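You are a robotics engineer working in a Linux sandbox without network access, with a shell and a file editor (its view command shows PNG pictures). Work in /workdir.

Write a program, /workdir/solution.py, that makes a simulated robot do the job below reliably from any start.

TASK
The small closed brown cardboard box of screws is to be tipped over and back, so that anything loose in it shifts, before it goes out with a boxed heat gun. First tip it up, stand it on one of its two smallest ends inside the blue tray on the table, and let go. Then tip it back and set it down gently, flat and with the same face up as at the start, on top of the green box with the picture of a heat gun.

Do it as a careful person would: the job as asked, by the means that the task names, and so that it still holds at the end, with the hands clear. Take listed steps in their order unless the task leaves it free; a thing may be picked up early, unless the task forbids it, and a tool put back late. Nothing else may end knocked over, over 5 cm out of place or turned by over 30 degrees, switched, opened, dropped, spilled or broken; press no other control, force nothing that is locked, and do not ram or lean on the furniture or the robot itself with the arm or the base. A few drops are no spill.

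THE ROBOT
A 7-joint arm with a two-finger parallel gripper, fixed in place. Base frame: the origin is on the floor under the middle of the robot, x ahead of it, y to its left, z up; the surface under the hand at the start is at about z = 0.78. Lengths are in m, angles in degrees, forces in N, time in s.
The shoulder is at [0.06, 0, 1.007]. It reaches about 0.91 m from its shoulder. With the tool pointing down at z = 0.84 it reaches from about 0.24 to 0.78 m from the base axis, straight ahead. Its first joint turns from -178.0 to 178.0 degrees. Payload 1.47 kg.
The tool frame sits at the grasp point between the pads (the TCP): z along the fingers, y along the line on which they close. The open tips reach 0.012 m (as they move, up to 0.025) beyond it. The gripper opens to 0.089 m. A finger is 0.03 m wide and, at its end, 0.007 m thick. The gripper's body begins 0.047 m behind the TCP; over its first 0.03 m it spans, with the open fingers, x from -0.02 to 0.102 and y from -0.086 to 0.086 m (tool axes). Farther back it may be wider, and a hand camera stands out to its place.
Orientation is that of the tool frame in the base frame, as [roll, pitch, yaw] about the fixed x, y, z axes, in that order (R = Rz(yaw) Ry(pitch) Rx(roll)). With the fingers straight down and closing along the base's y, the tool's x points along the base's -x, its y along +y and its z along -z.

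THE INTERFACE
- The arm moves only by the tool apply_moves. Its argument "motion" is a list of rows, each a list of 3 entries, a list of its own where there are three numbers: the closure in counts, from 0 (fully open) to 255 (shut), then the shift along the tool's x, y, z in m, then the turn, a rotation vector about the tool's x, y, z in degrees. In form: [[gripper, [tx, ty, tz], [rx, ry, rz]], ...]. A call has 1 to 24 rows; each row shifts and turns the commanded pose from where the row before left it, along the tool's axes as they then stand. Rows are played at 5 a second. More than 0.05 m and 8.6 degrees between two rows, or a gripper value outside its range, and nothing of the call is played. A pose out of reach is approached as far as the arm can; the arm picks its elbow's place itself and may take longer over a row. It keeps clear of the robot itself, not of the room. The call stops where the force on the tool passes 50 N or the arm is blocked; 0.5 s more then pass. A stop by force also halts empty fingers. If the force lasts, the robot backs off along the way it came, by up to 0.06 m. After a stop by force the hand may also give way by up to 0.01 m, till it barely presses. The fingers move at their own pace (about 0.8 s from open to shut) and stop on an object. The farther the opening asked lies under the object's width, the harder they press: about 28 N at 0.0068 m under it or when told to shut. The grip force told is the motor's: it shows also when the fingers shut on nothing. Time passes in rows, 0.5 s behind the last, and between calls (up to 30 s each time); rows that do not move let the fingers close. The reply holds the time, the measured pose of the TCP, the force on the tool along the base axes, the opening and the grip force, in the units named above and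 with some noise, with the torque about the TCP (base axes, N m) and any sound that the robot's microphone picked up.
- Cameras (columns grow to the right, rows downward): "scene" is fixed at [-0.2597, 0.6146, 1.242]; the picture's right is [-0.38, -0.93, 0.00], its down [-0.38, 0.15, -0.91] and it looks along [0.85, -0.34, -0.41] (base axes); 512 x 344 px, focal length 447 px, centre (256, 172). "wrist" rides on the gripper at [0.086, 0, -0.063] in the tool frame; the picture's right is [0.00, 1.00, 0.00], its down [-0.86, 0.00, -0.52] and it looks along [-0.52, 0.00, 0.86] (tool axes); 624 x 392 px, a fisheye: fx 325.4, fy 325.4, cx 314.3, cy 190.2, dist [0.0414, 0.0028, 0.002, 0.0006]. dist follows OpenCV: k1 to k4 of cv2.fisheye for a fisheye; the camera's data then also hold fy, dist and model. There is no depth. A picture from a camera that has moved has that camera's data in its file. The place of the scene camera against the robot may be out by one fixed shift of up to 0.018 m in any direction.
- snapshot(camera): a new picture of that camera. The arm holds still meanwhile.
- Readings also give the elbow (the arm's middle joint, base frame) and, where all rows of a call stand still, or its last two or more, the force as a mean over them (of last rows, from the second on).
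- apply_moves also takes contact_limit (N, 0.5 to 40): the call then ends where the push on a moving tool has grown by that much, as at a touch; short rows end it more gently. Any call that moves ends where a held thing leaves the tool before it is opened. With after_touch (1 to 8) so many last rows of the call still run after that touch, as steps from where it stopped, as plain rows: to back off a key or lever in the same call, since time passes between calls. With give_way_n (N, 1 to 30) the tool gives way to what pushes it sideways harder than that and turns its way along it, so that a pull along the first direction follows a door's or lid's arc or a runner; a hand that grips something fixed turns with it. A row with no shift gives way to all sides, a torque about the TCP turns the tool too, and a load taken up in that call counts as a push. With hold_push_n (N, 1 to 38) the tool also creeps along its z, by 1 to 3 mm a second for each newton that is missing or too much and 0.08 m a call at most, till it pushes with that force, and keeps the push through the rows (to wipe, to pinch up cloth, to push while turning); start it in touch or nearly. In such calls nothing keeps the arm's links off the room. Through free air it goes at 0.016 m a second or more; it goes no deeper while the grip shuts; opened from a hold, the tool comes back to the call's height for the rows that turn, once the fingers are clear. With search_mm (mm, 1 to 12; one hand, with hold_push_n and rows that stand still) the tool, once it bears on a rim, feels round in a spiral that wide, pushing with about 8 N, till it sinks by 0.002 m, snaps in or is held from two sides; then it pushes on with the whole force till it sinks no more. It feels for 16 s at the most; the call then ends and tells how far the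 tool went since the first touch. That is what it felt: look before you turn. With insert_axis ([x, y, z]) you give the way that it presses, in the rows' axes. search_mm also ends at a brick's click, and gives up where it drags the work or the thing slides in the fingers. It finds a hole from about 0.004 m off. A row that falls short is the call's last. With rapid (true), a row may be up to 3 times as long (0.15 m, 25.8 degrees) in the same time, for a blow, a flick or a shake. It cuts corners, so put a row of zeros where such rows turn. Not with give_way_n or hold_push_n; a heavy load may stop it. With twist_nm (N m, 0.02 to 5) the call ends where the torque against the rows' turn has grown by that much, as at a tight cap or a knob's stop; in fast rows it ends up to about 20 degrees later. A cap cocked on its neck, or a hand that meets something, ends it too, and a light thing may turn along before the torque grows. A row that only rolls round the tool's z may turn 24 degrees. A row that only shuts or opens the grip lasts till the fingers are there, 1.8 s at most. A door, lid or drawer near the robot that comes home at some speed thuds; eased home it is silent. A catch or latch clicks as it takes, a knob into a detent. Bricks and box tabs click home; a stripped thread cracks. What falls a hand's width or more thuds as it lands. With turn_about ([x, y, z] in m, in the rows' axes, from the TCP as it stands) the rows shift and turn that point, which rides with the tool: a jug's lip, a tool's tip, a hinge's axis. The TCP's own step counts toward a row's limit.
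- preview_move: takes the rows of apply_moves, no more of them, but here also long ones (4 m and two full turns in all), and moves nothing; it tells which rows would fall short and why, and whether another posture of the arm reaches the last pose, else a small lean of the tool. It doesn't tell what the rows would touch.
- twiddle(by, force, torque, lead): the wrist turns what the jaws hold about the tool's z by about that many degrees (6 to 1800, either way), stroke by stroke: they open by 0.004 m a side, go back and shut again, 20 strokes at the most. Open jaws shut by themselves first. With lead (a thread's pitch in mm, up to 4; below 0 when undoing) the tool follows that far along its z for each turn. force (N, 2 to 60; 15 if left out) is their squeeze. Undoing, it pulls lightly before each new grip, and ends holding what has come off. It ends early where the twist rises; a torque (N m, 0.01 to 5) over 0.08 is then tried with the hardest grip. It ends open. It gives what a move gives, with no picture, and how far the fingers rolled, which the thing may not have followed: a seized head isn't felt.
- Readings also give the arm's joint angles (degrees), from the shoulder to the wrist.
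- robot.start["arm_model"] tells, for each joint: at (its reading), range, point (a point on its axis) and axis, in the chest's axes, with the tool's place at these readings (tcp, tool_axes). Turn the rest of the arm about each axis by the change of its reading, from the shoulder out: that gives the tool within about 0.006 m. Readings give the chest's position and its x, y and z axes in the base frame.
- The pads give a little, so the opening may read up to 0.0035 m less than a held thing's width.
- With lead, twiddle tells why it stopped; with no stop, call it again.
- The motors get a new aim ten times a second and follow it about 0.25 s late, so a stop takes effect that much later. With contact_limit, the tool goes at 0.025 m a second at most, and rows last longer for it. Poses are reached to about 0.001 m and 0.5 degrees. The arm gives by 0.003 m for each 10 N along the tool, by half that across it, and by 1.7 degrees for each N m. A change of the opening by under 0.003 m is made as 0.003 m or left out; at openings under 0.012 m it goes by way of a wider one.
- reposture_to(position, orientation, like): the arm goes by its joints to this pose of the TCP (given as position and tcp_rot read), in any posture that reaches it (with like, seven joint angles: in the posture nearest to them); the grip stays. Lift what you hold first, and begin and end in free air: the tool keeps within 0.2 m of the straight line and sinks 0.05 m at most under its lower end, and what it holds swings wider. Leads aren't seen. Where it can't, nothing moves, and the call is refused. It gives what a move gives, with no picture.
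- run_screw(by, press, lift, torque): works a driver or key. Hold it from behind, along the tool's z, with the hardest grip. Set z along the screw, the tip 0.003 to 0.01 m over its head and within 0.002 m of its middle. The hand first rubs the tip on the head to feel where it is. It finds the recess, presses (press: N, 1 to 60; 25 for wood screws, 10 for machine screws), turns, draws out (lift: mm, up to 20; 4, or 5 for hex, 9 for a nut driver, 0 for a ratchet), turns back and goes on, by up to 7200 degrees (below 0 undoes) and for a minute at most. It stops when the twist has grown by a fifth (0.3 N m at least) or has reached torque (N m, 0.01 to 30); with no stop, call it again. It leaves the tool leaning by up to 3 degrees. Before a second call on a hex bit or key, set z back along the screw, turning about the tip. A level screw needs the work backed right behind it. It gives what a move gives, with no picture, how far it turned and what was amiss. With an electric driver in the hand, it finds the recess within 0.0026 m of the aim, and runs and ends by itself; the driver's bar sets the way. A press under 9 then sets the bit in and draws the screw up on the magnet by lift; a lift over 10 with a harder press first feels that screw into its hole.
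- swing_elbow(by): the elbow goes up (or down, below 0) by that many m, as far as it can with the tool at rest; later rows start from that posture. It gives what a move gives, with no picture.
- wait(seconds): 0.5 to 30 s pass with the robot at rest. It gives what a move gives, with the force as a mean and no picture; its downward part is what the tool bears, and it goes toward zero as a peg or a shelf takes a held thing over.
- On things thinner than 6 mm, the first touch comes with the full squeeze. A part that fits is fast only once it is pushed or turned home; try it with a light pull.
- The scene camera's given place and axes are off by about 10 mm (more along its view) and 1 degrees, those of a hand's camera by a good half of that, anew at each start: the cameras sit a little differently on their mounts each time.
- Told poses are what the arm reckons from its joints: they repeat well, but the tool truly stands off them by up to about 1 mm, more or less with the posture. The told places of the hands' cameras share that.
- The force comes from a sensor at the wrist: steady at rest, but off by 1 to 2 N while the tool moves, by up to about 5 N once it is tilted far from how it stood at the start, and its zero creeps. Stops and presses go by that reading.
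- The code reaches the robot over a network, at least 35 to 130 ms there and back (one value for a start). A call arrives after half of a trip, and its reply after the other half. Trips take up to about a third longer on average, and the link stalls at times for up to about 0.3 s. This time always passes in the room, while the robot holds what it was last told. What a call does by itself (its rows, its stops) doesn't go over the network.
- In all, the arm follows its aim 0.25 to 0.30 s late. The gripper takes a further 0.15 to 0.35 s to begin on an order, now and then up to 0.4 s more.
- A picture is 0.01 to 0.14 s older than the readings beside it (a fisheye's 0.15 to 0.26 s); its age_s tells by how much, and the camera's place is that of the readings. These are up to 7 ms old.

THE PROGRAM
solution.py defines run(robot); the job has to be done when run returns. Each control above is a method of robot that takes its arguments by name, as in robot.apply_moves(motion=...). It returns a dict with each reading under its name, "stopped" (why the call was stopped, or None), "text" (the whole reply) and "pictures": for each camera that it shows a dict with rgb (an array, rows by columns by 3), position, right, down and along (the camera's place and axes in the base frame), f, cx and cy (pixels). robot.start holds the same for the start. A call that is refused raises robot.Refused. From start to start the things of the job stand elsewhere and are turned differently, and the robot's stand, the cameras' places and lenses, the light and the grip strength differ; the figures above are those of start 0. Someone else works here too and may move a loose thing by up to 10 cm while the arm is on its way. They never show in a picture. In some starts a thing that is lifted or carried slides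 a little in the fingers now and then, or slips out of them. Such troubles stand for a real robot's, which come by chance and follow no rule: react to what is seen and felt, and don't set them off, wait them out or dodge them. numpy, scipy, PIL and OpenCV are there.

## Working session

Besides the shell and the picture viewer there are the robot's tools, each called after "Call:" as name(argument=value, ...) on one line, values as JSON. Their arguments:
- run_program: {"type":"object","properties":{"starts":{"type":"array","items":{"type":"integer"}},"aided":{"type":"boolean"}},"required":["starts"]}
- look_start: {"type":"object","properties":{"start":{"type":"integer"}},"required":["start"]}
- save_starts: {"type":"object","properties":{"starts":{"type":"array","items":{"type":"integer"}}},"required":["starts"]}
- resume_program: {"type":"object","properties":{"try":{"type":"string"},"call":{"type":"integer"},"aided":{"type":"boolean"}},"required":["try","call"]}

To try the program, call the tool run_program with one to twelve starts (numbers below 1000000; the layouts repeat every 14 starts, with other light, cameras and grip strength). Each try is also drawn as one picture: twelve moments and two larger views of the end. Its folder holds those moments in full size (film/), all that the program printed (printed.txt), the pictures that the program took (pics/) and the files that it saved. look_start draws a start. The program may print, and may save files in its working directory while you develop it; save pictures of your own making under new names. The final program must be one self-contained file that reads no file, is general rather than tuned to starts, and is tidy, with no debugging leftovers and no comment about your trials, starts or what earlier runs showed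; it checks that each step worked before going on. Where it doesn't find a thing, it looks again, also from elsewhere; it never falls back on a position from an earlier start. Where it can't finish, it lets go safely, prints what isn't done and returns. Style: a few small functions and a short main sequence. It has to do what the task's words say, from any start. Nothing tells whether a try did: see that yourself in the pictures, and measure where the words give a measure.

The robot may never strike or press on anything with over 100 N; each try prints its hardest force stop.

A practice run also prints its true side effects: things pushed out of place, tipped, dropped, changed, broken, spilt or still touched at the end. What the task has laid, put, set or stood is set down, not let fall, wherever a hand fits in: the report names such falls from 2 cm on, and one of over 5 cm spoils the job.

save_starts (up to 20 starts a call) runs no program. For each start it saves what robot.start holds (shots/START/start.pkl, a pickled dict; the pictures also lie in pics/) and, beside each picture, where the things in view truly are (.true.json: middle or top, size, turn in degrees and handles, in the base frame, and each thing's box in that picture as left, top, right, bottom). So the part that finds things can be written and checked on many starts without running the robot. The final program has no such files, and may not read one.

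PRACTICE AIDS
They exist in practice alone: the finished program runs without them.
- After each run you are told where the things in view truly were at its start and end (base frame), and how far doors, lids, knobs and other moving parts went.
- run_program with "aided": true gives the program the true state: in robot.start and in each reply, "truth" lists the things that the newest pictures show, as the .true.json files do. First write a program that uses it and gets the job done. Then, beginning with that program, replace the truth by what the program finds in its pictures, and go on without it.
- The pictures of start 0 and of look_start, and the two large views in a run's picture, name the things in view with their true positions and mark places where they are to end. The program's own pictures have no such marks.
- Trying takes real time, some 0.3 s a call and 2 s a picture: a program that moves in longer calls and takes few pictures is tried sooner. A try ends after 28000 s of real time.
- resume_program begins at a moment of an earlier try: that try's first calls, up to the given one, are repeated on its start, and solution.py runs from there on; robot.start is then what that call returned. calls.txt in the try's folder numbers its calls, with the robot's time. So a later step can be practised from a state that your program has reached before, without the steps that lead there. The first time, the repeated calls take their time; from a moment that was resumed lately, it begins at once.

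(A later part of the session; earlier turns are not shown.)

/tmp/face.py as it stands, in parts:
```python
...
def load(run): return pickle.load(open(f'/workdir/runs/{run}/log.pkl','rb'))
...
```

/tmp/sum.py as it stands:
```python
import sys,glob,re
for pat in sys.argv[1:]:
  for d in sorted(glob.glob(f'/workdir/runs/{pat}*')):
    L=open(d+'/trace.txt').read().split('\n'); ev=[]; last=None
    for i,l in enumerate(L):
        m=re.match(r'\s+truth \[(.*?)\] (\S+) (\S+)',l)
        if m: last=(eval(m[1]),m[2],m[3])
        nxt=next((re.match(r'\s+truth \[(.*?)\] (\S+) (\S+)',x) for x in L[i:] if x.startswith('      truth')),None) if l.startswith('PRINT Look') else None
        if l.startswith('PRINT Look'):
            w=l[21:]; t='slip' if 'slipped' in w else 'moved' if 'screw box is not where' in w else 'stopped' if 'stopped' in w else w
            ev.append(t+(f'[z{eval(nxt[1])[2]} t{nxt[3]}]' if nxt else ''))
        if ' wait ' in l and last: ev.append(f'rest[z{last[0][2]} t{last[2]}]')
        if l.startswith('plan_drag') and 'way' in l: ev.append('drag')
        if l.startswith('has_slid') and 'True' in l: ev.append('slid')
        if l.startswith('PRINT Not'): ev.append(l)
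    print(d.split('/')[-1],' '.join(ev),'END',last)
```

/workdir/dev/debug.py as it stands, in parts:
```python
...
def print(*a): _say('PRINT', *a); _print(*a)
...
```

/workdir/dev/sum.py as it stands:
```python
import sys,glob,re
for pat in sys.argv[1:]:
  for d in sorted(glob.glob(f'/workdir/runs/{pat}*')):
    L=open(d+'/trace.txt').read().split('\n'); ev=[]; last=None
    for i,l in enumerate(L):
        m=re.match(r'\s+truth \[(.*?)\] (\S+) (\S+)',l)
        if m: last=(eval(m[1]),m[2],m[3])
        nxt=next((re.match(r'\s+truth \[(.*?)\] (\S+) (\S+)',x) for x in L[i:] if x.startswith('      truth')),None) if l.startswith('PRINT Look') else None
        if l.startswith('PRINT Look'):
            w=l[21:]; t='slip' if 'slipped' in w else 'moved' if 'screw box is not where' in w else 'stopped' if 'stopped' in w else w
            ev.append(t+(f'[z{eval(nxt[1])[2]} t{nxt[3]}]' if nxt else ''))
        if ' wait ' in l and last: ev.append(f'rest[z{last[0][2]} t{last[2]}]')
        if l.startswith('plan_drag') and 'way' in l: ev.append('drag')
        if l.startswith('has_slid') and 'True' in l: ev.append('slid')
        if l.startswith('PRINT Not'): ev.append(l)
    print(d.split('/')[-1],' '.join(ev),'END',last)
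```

```bash
cd /workdir; python3 dev/sum.py 016; grep -v truth runs/016_start86/trace.txt | sed -e 's/  */ /g' | cut -c1-190 | sed -n '24,62p'; echo; grep -v truth runs/016_start89/trace.txt | sed -e 's/  */ /g' | cut -c1-190 | grep -B22 -A3 'place for the'
```

```text
016_start73 moved[z0.797 t0] rest[z0.834 t90] rest[z0.877 t0] END ((0.698, 0.201, 0.877), '78.0', '0')
016_start76 drag rest[z0.797 t0] slip[z0.801 t0] rest[z0.801 t0] slip[z0.801 t0] slip[z0.801 t0] rest[z0.797 t0] slip[z0.834 t90] drag rest[z0.834 t90] slip[z0.801 t0] drag rest[z0.877 t0] END ((0.531, 0.311, 0.877), '-86.0', '0')
016_start83 rest[z0.834 t90] rest[z0.877 t0] END ((0.555, 0.185, 0.877), '-113.0', '0')
016_start84 moved[z0.797 t0] rest[z0.797 t0] rest[z0.834 t90] slip[z0.801 t0] drag rest[z0.877 t0] END ((0.636, 0.115, 0.877), '147.0', '0')
016_start85 slid rest[z0.797 t0] slip[z0.797 t0] slip[z0.797 t0] slip[z0.797 t0] slip[z0.801 t0] slip[z0.801 t0] rest[z0.834 t90] rest[z0.877 t0] END ((0.751, 0.017, 0.877), '121.0', '0')
016_start86 rest[z0.834 t90] moved[z0.929 t30] slip[z0.801 t0] rest[z0.877 t0] END ((0.711, -0.153, 0.877), '62.0', '0')
016_start87 stopped[z0.797 t0] rest[z0.834 t90] rest[z0.877 t0] END ((0.684, 0.189, 0.877), '63.0', '0')
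016_start88 rest[z0.834 t90] rest[z0.877 t0] END ((0.548, 0.214, 0.877), '-96.0', '0')
016_start89 moved[z0.797 t0] slip[z0.801 t0] rest[z0.834 t90] moved[z0.926 t42] drag rest[z0.877 t0] END ((0.772, -0.148, 0.877), '79.0', '0')
016_start90 drag rest[z0.797 t0] rest[z0.834 t90] rest[z0.877 t0] END ((0.541, 0.295, 0.877), '-161.0', '0')
016_start91 rest[z0.797 t0] rest[z0.834 t90] rest[z0.877 t0] END ((0.478, 0.213, 0.877), '70.0', '0')
016_start92 rest[z0.834 t90] rest[z0.877 t0] END ((0.557, 0.041, 0.877), '-112.0', '0')
 #15 apply 3 28.0 [0.1818, 0.4059, 0.8776] [-179.9, -52.5, 12.5] [53, 0, 42, 144, -71, 56, 135] F [0.3, 0.1, 0.0] 0.0889 0.1 
 #16 apply 5 6 31.8 [0.1812, 0.4067, 0.8077] [-179.9, -52.5, 13.0] [55, 16, 40, 142, -84, 62, 149] F [0.2, -0.1, 0.3] 0.0889 0.0 
 #17 snapshot
track (screw box) -> T([0.2091 0.4122 0.7975] rv[ 0. 0. -76.9]) proof 0.97 0.1s
 #18 apply 3 6 33.2 [0.1821, 0.4065, 0.8078] [-179.9, -52.5, 13.0] [55, 16, 40, 142, -84, 62, 149] F [0.2, 0.0, 0.3] 0.0889 0.0 
 #19 apply 6 35.6 [0.1821, 0.4064, 0.8083] [-179.9, -52.5, 13.0] [55, 15, 40, 142, -84, 62, 148] F [0.3, -0.2, 1.7] 0.068 22.6 
 #20 apply 11 38.5 [0.1822, 0.4061, 0.9548] [-179.8, -52.5, 12.9] [54, -14, 39, 143, -57, 54, 118] F [0.1, 0.0, -0.4] 0.068 22.5 
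 #21 apply 15 42.9 [0.4187, 0.2077, 0.9569] [179.9, -52.9, -76.8] [32, 15, 23, 110, -42, 98, 143] F [0.0, -0.1, -0.4] 0.068 22.6 
 #22 snapshot
has_slid () -> False T([0.0083 0.0005 0.0285] rv[127.5 0. 89.9]) 0.1s
track (blue tray) -> T([0.4403 0.2035 0.84 ] rv[ 0. 0. 59.9]) proof 0.97 0.1s
 #23 apply 15 8 48.3 [0.4185, 0.2077, 0.8808] [-179.7, -22.3, -77.2] [21, 4, 19, 128, -24, 61, 131] F [-0.3, 0.5, -0.8] 0.068 22.6 
 #24 apply 14 8 51.7 [0.4197, 0.2074, 0.8818] [179.6, 37.3, -77.3] [12, -2, 2, 139, 48, 54, 58] F [-0.3, -0.2, -0.3] 0.068 23.1 
 #25 apply 13 2.5 54.9 [0.4191, 0.2074, 0.8656] [-179.6, 37.4, -76.9] [12, 0, 2, 140, 51, 52, 55] F [-0.4, -0.1, 0.9] 0.068 22.5 stopped in row 13: the force on the tool changed by as much a
 #26 apply 6 57.3 [0.4191, 0.2074, 0.8656] [-179.6, 37.4, -76.9] [12, 0, 2, 140, 51, 52, 55] F [-0.3, -0.1, 0.2] 0.0889 0.1 
 #27 apply 7 59.3 [0.4193, 0.2072, 0.9401] [179.9, 37.7, -77.2] [11, -8, 1, 136, 44, 62, 64] F [-0.3, 0.0, 0.3] 0.0889 0.1 
 #28 wait 0 61.4 [0.4193, 0.2073, 0.94] [179.9, 37.7, -77.2] [11, -8, 1, 136, 44, 62, 64] F [-0.3, -0.1, 0.2] 0.0889 0.2 
 #29 snapshot
track (screw box) -> T([0.4116 0.2287 0.834 ] rv[ -90. 0. -167.3]) proof 0.94 0.1s
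plan_transfer (carton_spots/0.95) -> (G(front[0. 0. 1.] tilt -37.5 carry 52.5 up[0. 0. 1.] w0.07), way) 0.2s
 #30 apply 3 63.1 [0.4136, 0.218, 0.9401] [179.5, 37.3, -77.4] [12, -9, 3, 136, 45, 60, 66] F [-0.2, -0.1, 0.3] 0.0889 0.2 
 #31 snapshot
track (screw box) -> T([0.412 0.2286 0.834 ] rv[ -90. 0. -167.5]) proof 0.97 0.1s
 #32 apply 3 64.6 [0.4145, 0.2188, 0.9398] [-179.6, 37.4, -77.4] [12, -9, 3, 137, 45, 60, 66] F [-0.2, -0.2, 0.3] 0.0889 0.0 
 #33 apply 5 6 68.8 [0.4141, 0.2189, 0.8617] [180.0, 37.6, -77.2] [13, 0, 3, 140, 52, 50, 55] F [-0.3, -0.1, 0.2] 0.0889 0.1 
 #34 apply 6 71.2 [0.414, 0.2187, 0.8622] [180.0, 37.6, -77.2] [13, 0, 3, 140, 52, 51, 55] F [0.3, -0.3, 1.7] 0.068 22.1 
 #35 apply 14 74.6 [0.4145, 0.2183, 0.8816] [-180.0, -17.9, -77.3] [19, 2, 20, 129, -20, 59, 129] F [0.0, -0.2, -0.2] 0.068 22.6 
 #36 apply 14 78.0 [0.4139, 0.2191, 0.9552] [179.9, -52.5, -76.8] [31, 16, 25, 108, -42, 99, 144] F [0.0, -0.2, -0.4] 0.068 22.4 
 #37 apply 12 81.2 [0.6076, 0.0067, 0.9555] [-179.9, -52.4, -76.2] [12, 19, 9, 105, -58, 76, 122] F [-0.9, 0.3, 0.2] 0.068 23.2 
 #38 snapshot
has_slid () -> False T([ 0.0092 -0.0002 0.0285] rv[127.6 -0.2 90.2]) 0.1s
lid_agreement () -> -0.006666319 0.0s
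PRINT Looking again: the place for the screw box is not where it was.
 #39 apply 3 82.9 [0.6087, 0.0092, 0.9544] [179.8, -52.4, -75.7] [12, 19, 10, 105, -58, 76, 122] F [-0.6, 0.3, -0.2] 0.068 22.2 
 #40 snapshot
has_slid () -> False T([ 0.0092 -0.0002 0.0285] rv[127.6 -0.2 90.2]) 0.1s
 #41 apply 9 8 84.6 [0.6089, 0.0099, 0.9522] [-179.5, -52.7, -76.3] [12, 20, 9, 105, -58, 76, 123] F [-1.4, 0.6, 0.8] 0.068 21.6 stopped in row 3: the force on the tool changed by as much as
 #42 apply 20 89.5 [0.2517, 0.3742, 0.9565] [-179.8, -52.8, 5.9] [43, -18, 39, 146, -57, 49, 116] F [0.2, -1.4, 2.2] 0.068 22.6 
 #43 snapshot

 #56 apply 14 8 127.4 [0.4154, 0.2371, 0.8819] [179.2, -59.9, -66.3] [30, 28, 31, 111, -54, 98, 151] F [0.2, -0.1, -0.2] 0.0684 23.3 
 #57 apply 13 2.5 130.6 [0.4151, 0.2374, 0.8627] [179.8, -59.8, -66.7] [29, 30, 32, 112, -55, 97, 154] F [0.3, 0.2, 0.0] 0.0684 24.1 
 #58 apply 13 2.5 132.1 [0.4152, 0.2377, 0.86] [-180.0, -59.7, -66.8] [30, 30, 32, 112, -55, 96, 154] F [0.6, 0.3, 0.8] 0.0684 24.0 stopped in row 4: the force on the tool changed by as much
 #59 apply 6 134.4 [0.4152, 0.2377, 0.86] [-180.0, -59.7, -66.8] [30, 30, 32, 112, -55, 96, 154] F [0.3, 0.0, 0.8] 0.0884 0.0 
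 #60 apply 8 136.7 [0.4151, 0.2381, 0.9403] [-180.0, -59.8, -66.8] [29, 21, 33, 110, -52, 101, 146] F [0.1, 0.1, 0.6] 0.0884 0.1 
 #61 wait 0 138.7 [0.4152, 0.2381, 0.9402] [-180.0, -59.8, -66.8] [29, 21, 33, 110, -52, 101, 146] F [0.0, 0.0, 0.4] 0.0884 0.1 
 #62 snapshot
track (screw box) -> T([0.4172 0.2284 0.834 ] rv[-90. 0. 23.2]) proof 0.93 0.1s
plan_transfer (carton_spots/0.95) -> (G(front[0. 0. 1.] tilt -37.5 carry 52.5 up[0. 0. 1.] w0.07), way) 0.1s
 #63 apply 16 142.9 [0.4144, 0.2381, 0.9399] [180.0, -7.8, 29.5] [38, -12, -4, 136, -2, 48, 6] F [0.3, 0.3, 0.3] 0.0884 0.1 
 #64 apply 16 146.8 [0.4123, 0.2378, 0.9399] [179.6, 37.8, 113.0] [48, 6, 4, 119, -34, 78, -48] F [0.1, 0.0, 0.5] 0.0884 0.1 
 #65 snapshot
track (screw box) -> T([0.4199 0.2263 0.834 ] rv[-90. 0. 23.5]) proof 0.93 0.1s
 #66 apply 3 148.3 [0.4161, 0.2355, 0.9399] [-179.9, 37.4, 113.2] [47, 6, 3, 118, -34, 78, -49] F [-0.1, 0.1, 0.7] 0.0884 0.1 
 #67 apply 5 6 152.5 [0.4154, 0.2362, 0.862] [-179.8, 37.4, 113.7] [46, 12, 3, 123, -37, 68, -43] F [0.1, 0.0, 0.6] 0.0884 0.0 
 #68 apply 6 154.9 [0.4152, 0.2363, 0.8627] [-179.9, 37.4, 113.7] [46, 12, 3, 123, -37, 68, -43] F [-0.5, 0.3, 2.6] 0.0688 22.4 
 #69 apply 13 158.2 [0.4156, 0.2356, 0.8821] [179.9, -17.5, 113.7] [33, -2, -6, 135, 23, 48, -103] F [-0.1, 0.3, 0.1] 0.0684 22.3 
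 #70 apply 13 161.5 [0.4154, 0.236, 0.9546] [-179.8, -52.5, 113.4] [24, 1, -15, 128, 52, 77, -129] F [0.1, 0.2, -0.1] 0.0684 22.6 
 #71 apply 15 165.2 [0.6478, -0.0231, 0.9562] [-179.5, -52.7, 29.0] [14, 8, -22, 124, 87, 31, -109] F [-5.5, 2.2, 2.5] 0.0684 22.4 
 #72 snapshot
has_slid () -> False T([0.0087 0.0003 0.0295] rv[127.4 -0. 90.2]) 0.1s
lid_agreement () -> 0.51706505 0.0s
PRINT Looking again: the place for the screw box is not where it was.
 #73 apply 3 166.7 [0.6487, -0.0233, 0.9556] [179.9, -52.8, 29.2] [14, 8, -22, 124, 88, 31, -110] F [-6.1, 2.4, 3.2] 0.0684 23.3 
 #74 snapshot
has_slid () -> False T([0.0087 0.0003 0.0295] rv[127.4 -0. 90.2]) 0.1s
```

View /workdir/runs/016_start86/film.png

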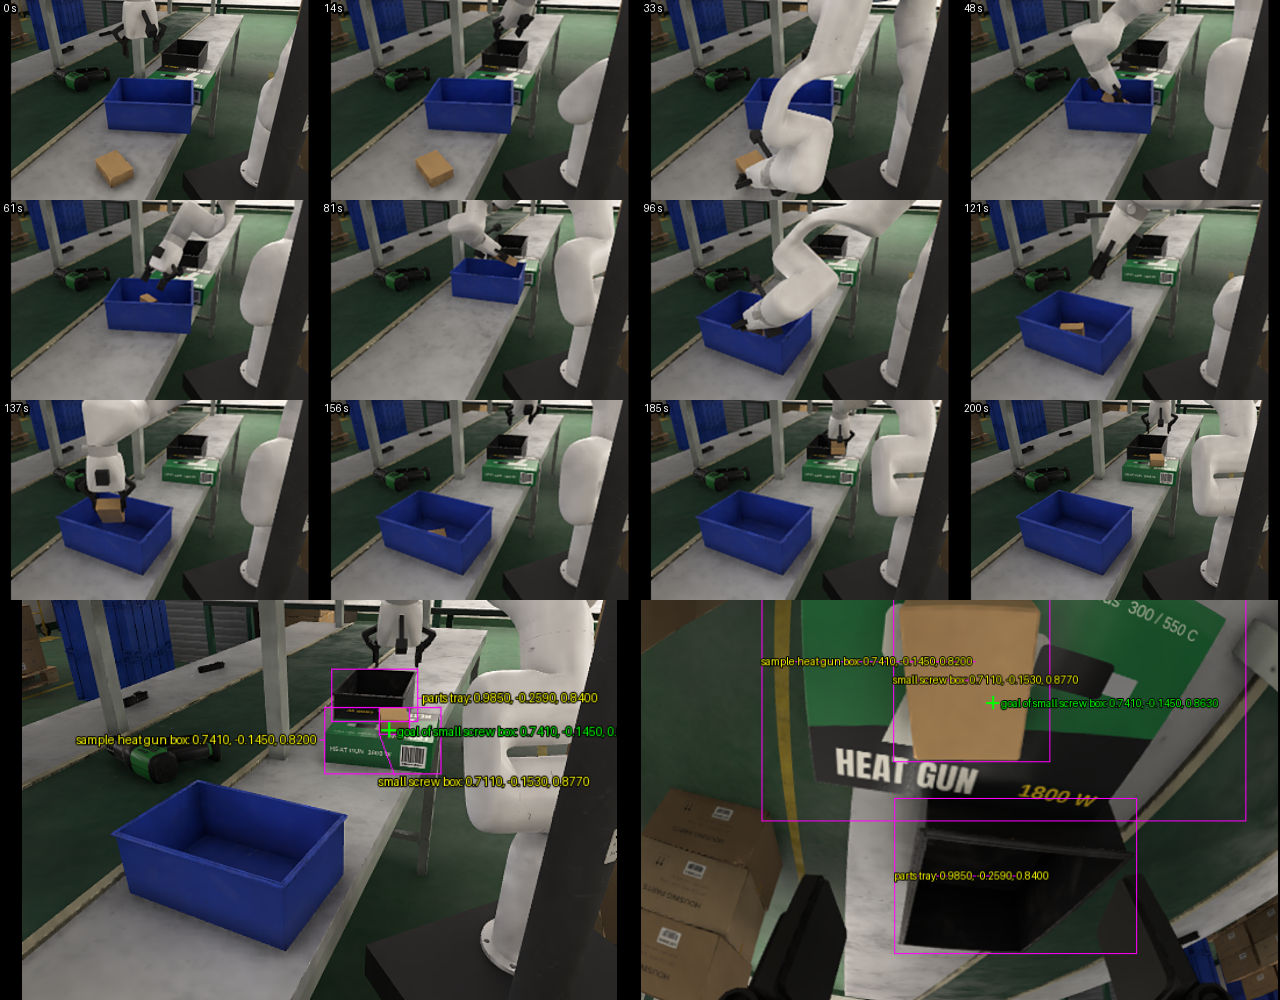

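```bash
cd /workdir; grep -A1 -e '#3[3-9] ' -e '#4[0-6] ' runs/016_start86/trace.txt | sed -e 's/  */ /g' | cut -c1-170 | grep -v '^--'; echo; grep -A1 -e '#6[7-9] ' -e '#7[0-9] ' runs/016_start89/trace.txt | sed -e 's/  */ /g' | cut -c1-170| grep -v '^--'; cd dev; export OMP_NUM_THREADS=1; python3 sheet3.py brown 016_start86:22,38 016_start89:72,74; python3 - <<'E'
import pickle
for r,ids in (('016_start86',range(33,38)),('016_start89',range(67,72))):
    L=pickle.load(open(f'/workdir/runs/{r}/log.pkl','rb'))
    for i in ids: print(i,L[i][2]['ft_torque'],L[i][2]['contact_force'],L[i][2].get('mean force'))
print(L[70][2]['text'])
E
```

```text
 #33 apply 5 6 68.8 [0.4141, 0.2189, 0.8617] [180.0, 37.6, -77.2] [13, 0, 3, 140, 52, 50, 55] F [-0.3, -0.1, 0.2] 0.0889 0.1 
 #34 apply 6 71.2 [0.414, 0.2187, 0.8622] [180.0, 37.6, -77.2] [13, 0, 3, 140, 52, 51, 55] F [0.3, -0.3, 1.7] 0.068 22.1 
 truth [0.412, 0.227, 0.834] -167.0 90 in tool [0.01 0. 0.028]
 #35 apply 14 74.6 [0.4145, 0.2183, 0.8816] [-180.0, -17.9, -77.3] [19, 2, 20, 129, -20, 59, 129] F [0.0, -0.2, -0.2] 0.068 22.6 
 truth [0.418, 0.2, 0.837] -167.0 64 in tool [0.004 0.001 0.048]
 #36 apply 14 78.0 [0.4139, 0.2191, 0.9552] [179.9, -52.5, -76.8] [31, 16, 25, 108, -42, 99, 144] F [0.0, -0.2, -0.4] 0.068 22.4 
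 truth [0.423, 0.179, 0.93] -167.0 29 in tool [0.005 0. 0.048]
 #37 apply 12 81.2 [0.6076, 0.0067, 0.9555] [-179.9, -52.4, -76.2] [12, 19, 9, 105, -58, 76, 122] F [-0.9, 0.3, 0.2] 0.068 23.2 
 truth [0.617, -0.033, 0.931] -166.0 30 in tool [0.005 0. 0.047]
 #38 snapshot
 truth [0.618, -0.032, 0.93] -166.0 30 in tool [ 0.004 -0.001 0.047]
 #39 apply 3 82.9 [0.6087, 0.0092, 0.9544] [179.8, -52.4, -75.7] [12, 19, 10, 105, -58, 76, 122] F [-0.6, 0.3, -0.2] 0.068 22.2 
 truth [0.619, -0.03, 0.929] -166.0 30 in tool [ 0.005 -0. 0.048]
 #40 snapshot
 truth [0.619, -0.03, 0.929] -166.0 30 in tool [ 0.005 -0. 0.048]
 #41 apply 9 8 84.6 [0.6089, 0.0099, 0.9522] [-179.5, -52.7, -76.3] [12, 20, 9, 105, -58, 76, 123] F [-1.4, 0.6, 0.8] 0.068 21.6 stopped in row 3: the force on the tool c
 truth [0.619, -0.03, 0.928] -166.0 29 in tool [0.006 0. 0.047]
 #42 apply 20 89.5 [0.2517, 0.3742, 0.9565] [-179.8, -52.8, 5.9] [43, -18, 39, 146, -57, 49, 116] F [0.2, -1.4, 2.2] 0.068 22.6 
 truth [0.293, 0.379, 0.933] -84.0 28 in tool [ 0.006 -0. 0.047]
 #43 snapshot
 truth [0.293, 0.379, 0.933] -84.0 28 in tool [ 0.006 -0. 0.047]
 #44 apply 17 8 92.3 [0.2514, 0.3777, 0.9233] [-179.7, -51.9, 6.0] [41, -12, 41, 146, -63, 48, 122] F [-0.3, -1.1, 2.4] 0.068 22.1 stopped in row 6: the force on the tool
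 truth [0.292, 0.383, 0.899] -84.0 29 in tool [ 0.006 -0.001 0.047]
 #45 apply 17 3 93.3 [0.2514, 0.3777, 0.9233] [-179.7, -51.9, 6.0] [41, -12, 42, 146, -63, 49, 122] F [0.0, -0.3, 1.4] 0.068 22.7 stopped in row 2: the force on the tool 
 #46 apply 6 95.8 [0.2522, 0.3769, 0.923] [179.6, -51.7, 6.5] [41, -12, 41, 146, -62, 49, 122] F [0.0, -0.1, 0.2] 0.0889 0.0 
 truth [0.292, 0.393, 0.834] -112.0 90 in tool [-0.044 -0.012 0.088]

 #67 apply 5 6 152.5 [0.4154, 0.2362, 0.862] [-179.8, 37.4, 113.7] [46, 12, 3, 123, -37, 68, -43] F [0.1, 0.0, 0.6] 0.0884 0.0 
 #68 apply 6 154.9 [0.4152, 0.2363, 0.8627] [-179.9, 37.4, 113.7] [46, 12, 3, 123, -37, 68, -43] F [-0.5, 0.3, 2.6] 0.0688 22.4 
 truth [0.419, 0.227, 0.834] -157.0 90 in tool [ 0.009 -0. 0.029]
 #69 apply 13 158.2 [0.4156, 0.2356, 0.8821] [179.9, -17.5, 113.7] [33, -2, -6, 135, 23, 48, -103] F [-0.1, 0.3, 0.1] 0.0684 22.3 
 truth [0.409, 0.252, 0.837] -156.0 74 in tool [0.003 0. 0.048]
 #70 apply 13 161.5 [0.4154, 0.236, 0.9546] [-179.8, -52.5, 113.4] [24, 1, -15, 128, 52, 77, -129] F [0.1, 0.2, -0.1] 0.0684 22.6 
 truth [0.4, 0.273, 0.925] -156.0 42 in tool [0.001 0.001 0.05 ]
 #71 apply 15 165.2 [0.6478, -0.0231, 0.9562] [-179.5, -52.7, 29.0] [14, 8, -22, 124, 87, 31, -109] F [-5.5, 2.2, 2.5] 0.0684 22.4 
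 truth [0.683, -0.003, 0.927] 120.0 42 in tool [ 0.001 -0. 0.05 ]
 #72 snapshot
 truth [0.683, -0.002, 0.927] 120.0 42 in tool [ 0.002 -0.001 0.05 ]
 #73 apply 3 166.7 [0.6487, -0.0233, 0.9556] [179.9, -52.8, 29.2] [14, 8, -22, 124, 88, 31, -110] F [-6.1, 2.4, 3.2] 0.0684 23.3 
 truth [0.684, -0.003, 0.926] 120.0 42 in tool [ 0.001 -0.001 0.05 ]
 #74 snapshot
 truth [0.684, -0.003, 0.926] 120.0 42 in tool [ 0.001 -0.001 0.05 ]
 #75 apply 9 8 170.2 [0.6502, -0.0228, 0.9065] [179.4, -52.0, 29.2] [18, 14, -26, 123, 98, 32, -119] F [-0.4, 0.1, 0.3] 0.0684 22.6 
 truth [0.685, -0.003, 0.877] 120.0 43 in tool [ 0.001 -0.001 0.05 ]
 #76 apply 13 2.5 173.2 [0.6496, -0.022, 0.8934] [179.9, -52.3, 29.4] [17, 16, -26, 123, 100, 34, -121] F [0.5, 1.0, 0.6] 0.0684 21.8 stopped in row 12: the force on the 
 truth [0.685, -0.002, 0.864] 120.0 42 in tool [ 0.002 -0. 0.05 ]
 #77 apply 6 175.6 [0.6495, -0.0232, 0.8937] [179.9, -52.3, 29.4] [17, 16, -26, 123, 100, 34, -121] F [-0.2, 0.3, 0.6] 0.0884 0.1 
 truth [0.656, -0.012, 0.801] 115.0 0 in tool [-0.067 -0.007 0.066]
 #78 apply 7 177.7 [0.649, -0.0234, 0.9645] [179.9, -52.3, 29.4] [18, 7, -26, 123, 85, 31, -107] F [-0.2, 0.3, 0.4] 0.0884 0.1 
 truth [0.656, -0.013, 0.801] 115.0 0 in tool [-0.123 -0.006 0.109]
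 #79 apply 13 180.9 [0.4397, -0.0169, 1.1201] [-179.8, -0.2, 29.4] [10, -18, -10, 110, -3, 88, -29] F [-0.1, 0.3, 0.8] 0.0884 0.1 
 #80 repos 0 182.3 [0.3587, 0.2349, 1.1202] [180.0, -10.0, 67.9] [35, -25, 0, 119, 5, 78, -34] F [-0.1, 0.4, 0.6] 0.0884 0.0 
33 [-0.01, -0.04, -0.03] [-0.3, -0.1, 0.2] [-0.25, -0.2, 0.12]
34 [-0.01, -0.01, -0.04] [0.3, -0.3, 1.7] [-0.17, -0.53, 1.28]
35 [0.05, 0.02, -0.01] [0.0, -0.2, -0.2] None
36 [0.03, 0.03, 0.02] [0.0, -0.2, -0.4] [0.09, -0.13, -0.35]
37 [0.0, 0.04, -0.03] [-0.9, 0.3, 0.2] [-1.2, 0.74, 0.59]
67 [0.05, 0.05, -0.01] [0.1, 0.0, 0.6] [0.18, 0.14, 0.58]
68 [0.06, 0.02, -0.01] [-0.5, 0.3, 2.6] [-0.11, 0.36, 1.75]
69 [-0.08, -0.02, -0.01] [-0.1, 0.3, 0.1] None
70 [-0.09, -0.01, 0.01] [0.1, 0.2, -0.1] [-0.04, 0.19, 0.07]
71 [0.05, 0.15, 0.16] [-5.5, 2.2, 2.5] [-5.2, 1.62, 2.37]
time_s: 161.5
position: [0.4154, 0.236, 0.9546]
tcp_rot: [-179.8, -52.5, 113.4]
contact_force: [0.1, 0.2, -0.1]
mean force: [-0.04, 0.19, 0.07]
ft_torque: [-0.09, -0.01, 0.01]
finger_gap: 0.0684
finger_force: 22.6
joint angles: [24.0, 1.3, -14.8, 127.8, 52.4, 76.9, -129.4]
elbow: [0.1181, 0.011, 1.2991]
joints allow a turn about the tool's z of: [300.0, -40.0]
chest position: [-0.0003, -0.0001, 1.007]
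chest axes: [[1.0, 0.0, 0.0], [0.0, 1.0, 0.0], [0.0, 0.0, 1.0]]
```

View /workdir/dev/v.png

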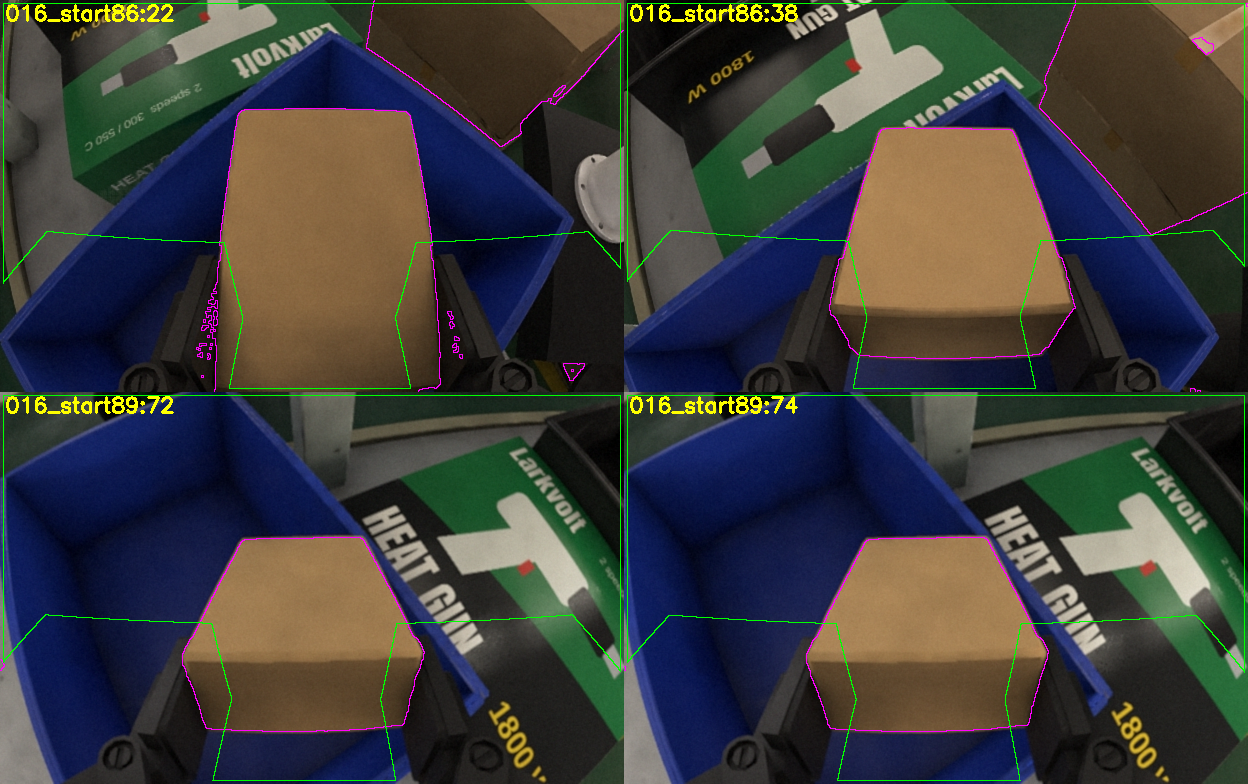

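```bash
cd /workdir; cat dev/a_head.py dev/b_see.py
```

```text
"""Stand the screw box on end in the blue tray, then lay it flat on the heat gun box.

The hand takes the box aslant, so that a quarter turn about the jaws' axis tips it up or
back. Things are found by fitting their known shapes to their colours' outlines.
A hand pose is [x, y, z, heading, tilt]: the jaws close level, the hand camera lies towards
the heading, and a positive tilt swings the fingers that way too.
"""
from collections import namedtuple
from contextlib import suppress
from itertools import chain, product

import cv2
import numpy as np
from numpy.linalg import inv, norm
from scipy.optimize import least_squares
from scipy.spatial import cKDTree
from scipy.spatial.transform import Rotation

TABLE, TRAY_FLOOR, CARTON_TOP, TRAY_RIM = 0.78, 0.784, 0.86, 0.90
SHOULDER = np.array([0.06, 0.0])
SIZE = np.array([0.07, 0.10, 0.035])  # the screw box; its z is the face that starts on top
OPEN, SQUEEZE, DRAG_GAP = 0.089, 0.011, 0.03
LIFT, CARRY_HEIGHT, LOOK_HEIGHT = 0.02, 0.955, 1.08
UP = np.array([0.0, 0.0, 1.0])
CUBE = np.array(list(product((-0.5, 0, 0.5), repeat=3)))

# A shape is a list of blocks (middle, size); `leeway` is that of x, y, yaw and z in a fit.
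Kind = namedtuple("Kind", "name colour shape leeway")
BOX = Kind("screw box", "brown", [((0, 0, 0), SIZE)], (0.03, 0.03, 20, 0.001))
TRAY = Kind("blue tray", "blue", [((0, 0, 0), (0.299, 0.199, 0.12)),
                                  ((0, 0, 0.055), (0.31, 0.21, 0.008))], (0.03, 0.03, 20, 0.006))
CARTON = Kind("heat gun box", "green", [((0, 0, 0), (0.27, 0.22, 0.08))], None)
TRAY_SOLID = ([((s * 0.1495, 0, 0), (0.011, 0.21, 0.12)) for s in (-1, 1)]
              + [((0, s * 0.0995, 0), (0.31, 0.011, 0.12)) for s in (-1, 1)]
              + [((0, 0, -0.058), (0.3, 0.2, 0.004))])
# The heat gun box's lid in mm: surroundings, green field, lettering, the gun and its handle.
LID = [(-1, [(-150, -110), (150, -110), (150, 125), (-150, 125)]),
       (1, [(-133, -48), (133, 2), (133, 108), (-133, 108)]),
       (0, [(-122, 73), (-24, 73), (-24, 100), (-122, 100)]),
       (-1, [(-79, 14), (20, 14), (92, 26), (92, 42), (20, 51), (-79, 51)]),
       (-1, [(-53, 12), (-24, 12), (-43, -54), (-72, -54)])]
LID_STEP, PIXEL = 0.005, 1 / 325  # metres, radians
HINTED, SURE = 0.36, 0.55  # how well a fit must agree with the picture


class Trouble(Exception):
    """A step did not go as planned."""


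# ---------------------------------------------------------------- geometry

def pose(shift=(0, 0, 0), turn=(0, 0, 0)):
    T = np.eye(4)
    T[:3, :3], T[:3, 3] = Rotation.from_rotvec(turn, degrees=True).as_matrix(), shift
    return T


def carry(T, points):
    return np.asarray(points) @ np.swapaxes(T[..., :3, :3], -1, -2) + T[..., None, :3, 3]


def slid(T, x, y, yaw, z=0.0):
    """T shifted, and turned on the level about its own middle."""
    return pose(T[:3, 3] + (x, y, z), yaw * UP) @ pose(-T[:3, 3]) @ T


def tool(w):
    """The tool frame of one hand pose or of many."""
    w = np.asarray(w, float)
    h, t = np.radians(w[..., 3]), np.radians(w[..., 4])
    T = np.zeros(w.shape[:-1] + (4, 4))
    T[..., :3, 0] = np.stack([np.cos(h) * np.cos(t), np.sin(h) * np.cos(t), np.sin(t)], -1)
    T[..., :3, 1] = np.stack([np.sin(h), -np.cos(h), 0 * h], -1)
    T[..., :3, 2] = np.stack([np.cos(h) * np.sin(t), np.sin(h) * np.sin(t), -np.cos(t)], -1)
    T[..., :3, 3], T[..., 3, 3] = w[..., :3], 1
    return T


def raised(w, by):
    return np.asarray(w, float) + (0, 0, by, 0, 0)


def ahead(heading):
    return np.array([np.cos(np.radians(heading)), np.sin(np.radians(heading)), 0 * heading])


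def bearing(v):
    return np.degrees(np.arctan2(v[..., 1], v[..., 0]))


def azimuth(p):
    return bearing(np.asarray(p)[..., :2] - SHOULDER)


def wrap(angle):
    return (angle + 180) % 360 - 180


def between(corners, shift=0.03, turn=7.0):
    """Hand poses in small steps along the corners, the first corner left out."""
    steps = []
    for a, b in zip(corners, corners[1:]):
        n = int(np.ceil(max(norm((b - a)[:3]) / shift, norm((b - a)[3:]) / turn)))
        steps += list(np.linspace(a, b, n + 1)[1:])
    return np.array(steps or corners[-1:])


def within(T, p, half):
    return bool(np.all(abs(carry(inv(T), p)[..., :2]) < half))


def alike(A, B, shift, turn):
    step = inv(A) @ B
    return norm(step[:3, 3]) < shift and Rotation.from_matrix(step[:3, :3]).magnitude() < np.radians(turn)


def upward(box):
    """The box's own axis that points up."""
    axis = np.argmax(abs(box[2, :3]))
    return np.eye(3)[axis] * np.sign(box[2, axis])


def extent(axis):
    return np.abs(axis) @ SIZE


# ---------------------------------------------------------------- seeing

class View:
    """One picture, with its camera's frame and the ray of each pixel."""

    def __init__(self, picture, mount=np.eye(4), white=None):
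        self.rgb = cv2.GaussianBlur(picture["rgb"].astype(np.float32), (0, 0), 0.8) + 4
        self.white = bench_colour(self.rgb) if white is None else white
        self.told = np.eye(4)
        self.told[:3] = np.transpose([picture[k] for k in ("right", "down", "along", "position")])
        self.camera = self.told @ mount
        self.centre = np.array([picture["cx"], picture["cy"]])
        self.focus = np.array([picture["f"], picture.get("fy", picture["f"])])
        self.angles = np.linspace(0, 1.4, 400)
        self.radii = np.tan(self.angles)
        if "dist" in picture:
            self.radii = self.angles * np.polyval([*picture["dist"][::-1], 1], self.angles ** 2)
        xy = (np.dstack(np.indices(self.rgb.shape[:2])[::-1]) - self.centre) / self.focus
        radius = norm(xy, axis=2, keepdims=True) + 1e-9
        angle = np.interp(radius, self.radii, self.angles)
        self.rays = np.dstack([xy / radius * np.sin(angle), np.cos(angle)])
        self.clear = np.zeros(self.rgb.shape[:2], bool)  # the pixels that the hand leaves free
        self.clear[3:-3, 3:-3] = True
        self.on_tray = np.zeros_like(self.clear)  # where the tray is the background

    def beside(self, shape, T, pixels=5):
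        return outside(shape, T, self.camera, self.rays) > pixels

    def mask(self, colour):
        r, g, b = np.moveaxis(self.rgb / self.white, -1, 0)
        red, blue = np.log(r / g), np.log(b / g)
        tests = {"blue": (blue > 0.3, blue - red > 0.4, b - g > 0.08),
                 "brown": (red > 0.1, blue < -0.17, red > -0.3 * blue, red < -1.3 * blue, r > 0.2),
                 "green": (red < -0.22, blue < -0.1, g > 0.5),
                 "grey": (abs(red) < 0.1, abs(blue) < 0.12, g > 0.5),
                 "black": (r < 0.4, g < 0.4, b < 0.4, blue < 0.2, red > -0.2)}[colour]
        found = np.all(tests, 0)
        if colour == "brown":  # the tray's shade takes the colour out of cardboard
            found |= self.on_tray & (blue - red < 0.25)
        return cv2.morphologyEx(np.uint8(found), cv2.MORPH_OPEN, np.ones((3, 3), np.uint8))

    def on_level(self, rays, z):
        """Where the rays come down to that height."""
        rays = rays @ self.camera[:3, :3].T
        far = (z - self.camera[2, 3]) / np.minimum(rays[..., 2:], -1e-3)
        return self.camera[:3, 3] + far * rays

    def sample(self, layer, points):
        """A layer of the picture's size, read where a grid of points shows; 0 out of sight."""
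        p = carry(inv(self.camera), points)
        off = norm(p[..., :2], axis=-1, keepdims=True) + 1e-9
        radius = np.interp(np.arctan2(off, p[..., 2:]), self.angles, self.radii)
        pixels = self.centre + self.focus * radius * p[..., :2] / off
        return cv2.remap(np.float32(layer * self.clear), np.float32(pixels), None, cv2.INTER_LINEAR)


def bench_colour(rgb):
    pixels = rgb[::3, ::3].reshape(-1, 3)
    grey = pixels[(np.ptp(np.log(pixels), axis=1) < 0.35) & (pixels.max(1) < 250)]
    if len(grey) < 50:
        return np.full(3, 128.0)
    return np.median(grey[grey[:, 1] >= 0.75 * np.percentile(grey[:, 1], 92)], 0)


def level_grid(middle, z, half, step):
    line = np.arange(-half, half + step / 2, step)
    x, y = np.meshgrid(middle[0] + line, middle[1] + line)
    return np.dstack([x, y, np.full_like(x, z)])


def outside(shape, T, camera, rays):
    """By how many pixels each ray passes outside the shape's silhouette."""
    local = inv(T) @ camera
    nearest = np.ones(rays.shape[:-1])
    for middle, size in shape:
        eye, half, planes = local[:3, 3] - middle, np.array(size) / 2, []
        for (i, j), a, b in product(((0, 1), (1, 2), (2, 0)), (-1, 1), (-1, 1)):
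            if (a * eye[i] > half[i]) != (b * eye[j] > half[j]):
                n = np.zeros(3)
                n[i], n[j] = b * half[j] - eye[j], eye[i] - a * half[i]
                planes.append(rays @ (n @ local[:3, :3] * np.sign(n @ eye) / norm(n)))
        nearest = np.minimum(nearest, np.max(planes, 0) if planes else -1)
    return nearest / PIXEL + 0.5


def border(mask):
    return mask > cv2.erode(mask, np.ones((3, 3), np.uint8))


def outline(view, mask):
    rays = view.rays[border(mask) & view.clear]
    return rays[::len(rays) // 300 + 1]


def patches(view, kind, T, pixels):
    """The patches of the kind's colour that lie for a good part on or near its shape at T."""
    count, labels = cv2.connectedComponents(view.mask(kind.colour))
    area = np.bincount(labels.ravel())
    hits = np.bincount(labels[~view.beside(kind.shape, T, pixels)], minlength=count)
    keep = (hits > 0.3 * area) & (area > 60) & (np.arange(count) > 0)
    return keep[labels].astype(np.uint8)


def solve(misfit, leeway, scales=(12, 4, 1.2)):
    """Robust least squares from coarse to fine, within seven times each unknown's leeway."""
    x = np.zeros(len(leeway))
    for scale in scales:
        x = least_squares(lambda x: np.r_[misfit(x * leeway), np.repeat(x, 8)], x, bounds=(-7, 7),
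                          loss="cauchy", f_scale=scale, max_nfev=15, ftol=1e-4).x
    return x * leeway


def proof(view, kind, mask, T):
    """The share of the shape's visible outline along which the colour ends."""
    miss = outside(kind.shape, T, view.camera, view.rays[::2, ::2])
    clear = view.clear[::2, ::2]
    edge, ring = (abs(miss) < 1) & clear, (miss > 4) & (miss < 12) & clear
    if edge.sum() < 30 or not ring.any():
        return 0.0
    far = cv2.distanceTransform((~border(mask)).astype(np.uint8), cv2.DIST_L2, 3)[::2, ::2]
    return np.mean(np.exp(-(np.minimum(far[edge], 20) / 3.5) ** 2)) - mask[::2, ::2][ring].mean()


def best(fits):
    return max(fits, key=lambda fit: fit[0], default=(0.0, None))


def fit(view, kind, mask, T, leeway):
    """(proof, pose at T's height, rise) after moving the shape from T onto the mask."""
    rays = outline(view, mask)
    x = solve(lambda x: outside(kind.shape, slid(T, *x), view.camera, rays), leeway)
    return proof(view, kind, mask, slid(T, *x)), slid(T, *x[:3]), x[3]


def detect(view, kind, rests):
    """The best (proof, pose) in the view; rests(view, ray) tells how a thing there may lie."""
    count, labels, stats, _ = cv2.connectedComponentsWithStats(view.mask(kind.colour))
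    size, fits = kind.shape[0][1], []
    for k in [k for k in range(1, count) if stats[k, 4] > 80]:
        for rest, yaw in product(rests(view, view.rays[labels == k].mean(0)), range(0, 180, 36)):
            area = stats[k, 4] * (PIXEL * norm(rest[:3, 3] - view.camera[:3, 3])) ** 2
            if 0.1 < area / np.prod(sorted(size)[1:]) < 4:
                score, T, _ = fit(view, kind, np.uint8(labels == k), slid(rest, 0, 0, yaw), kind.leeway)
                in_sight = view.sample(1, carry(T, CUBE * size)[None]).mean()
                fits.append((score * min(1, 0.2 + in_sight), T))
    return best(fits)


def lid_pattern(yaw):
    """Where the heat gun box's lid is green (+) and where it and its surroundings are not (-)."""
    pattern = np.zeros((81, 81), np.float32)
    for value, corners in LID:
        points = carry(pose(turn=yaw * UP), np.c_[corners, np.zeros(len(corners))] / 1000)
        cv2.fillPoly(pattern, [np.int32(np.round(points[:, :2] / LID_STEP) + 40)], value)
    return np.float32(pattern / np.where(pattern > 0, (pattern > 0).sum(), (pattern < 0).sum()) / 2)


def detect_carton(view):
    """(proof, pose) of the heat gun box, known by the picture on its lid."""
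    grid = level_grid(view.camera[:2, 3], CARTON_TOP, 0.6, LID_STEP)
    green, fits = view.sample(2.0 * view.mask("green") - 1, grid), []
    for yaw in range(0, 360, 4):
        _, score, _, (i, j) = cv2.minMaxLoc(cv2.matchTemplate(green, lid_pattern(yaw), cv2.TM_CCORR))
        fits.append((score, pose(grid[j + 40, i + 40] - 0.04 * UP, yaw * UP)))
    return best(fits)


def lid_agreement(view, carton):
    """From -1 to 1, how little the part of the lid that is in sight speaks against that pose."""
    grid = level_grid(carton[:3, 3], CARTON_TOP, 40 * LID_STEP, LID_STEP)
    votes = view.sample(2.0 * view.mask("green") - 1, grid) * lid_pattern(bearing(carton[:3, 0]))
    return (votes.sum() + 0.02) / (abs(votes).sum() + 0.02)


def calibrate(views, tray):
    """How the hand camera truly sits, and the tray's pose, from several views of the tray."""
    seen = [(view.told, outline(view, patches(view, TRAY, tray, 30))) for view in views]
    x = solve(lambda x: np.concatenate([
        outside(TRAY.shape, slid(tray, *x[6:]), told @ pose(x[:3], x[3:6]), rays)
        for told, rays in seen]), [0.006] * 3 + [0.3] * 3 + [0.03, 0.03, 20], (25, 12, 4, 1.5))
    return pose(x[:3], x[3:6]), slid(tray, *x[6:])


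def bench_frame(points, votes):
    """The bench as (frame, width): the strip with the most votes, x pointing away from the robot."""
    strips = []
    for angle in bearing(points[votes > 0].mean(0)) + np.arange(-75, 76):
        total = np.cumsum(np.histogram(points @ ahead(angle), 150, (0, 1.5), weights=votes)[0])
        far = np.argmax(total - np.minimum.accumulate(total))
        near = far - np.argmin(total[far::-1])
        frame = pose((near + far + 2) / 200 * ahead(angle), angle * UP)
        strips.append((total[far] - total[near], (frame, (far - near) / 100)))
    return best(strips)[1]
```

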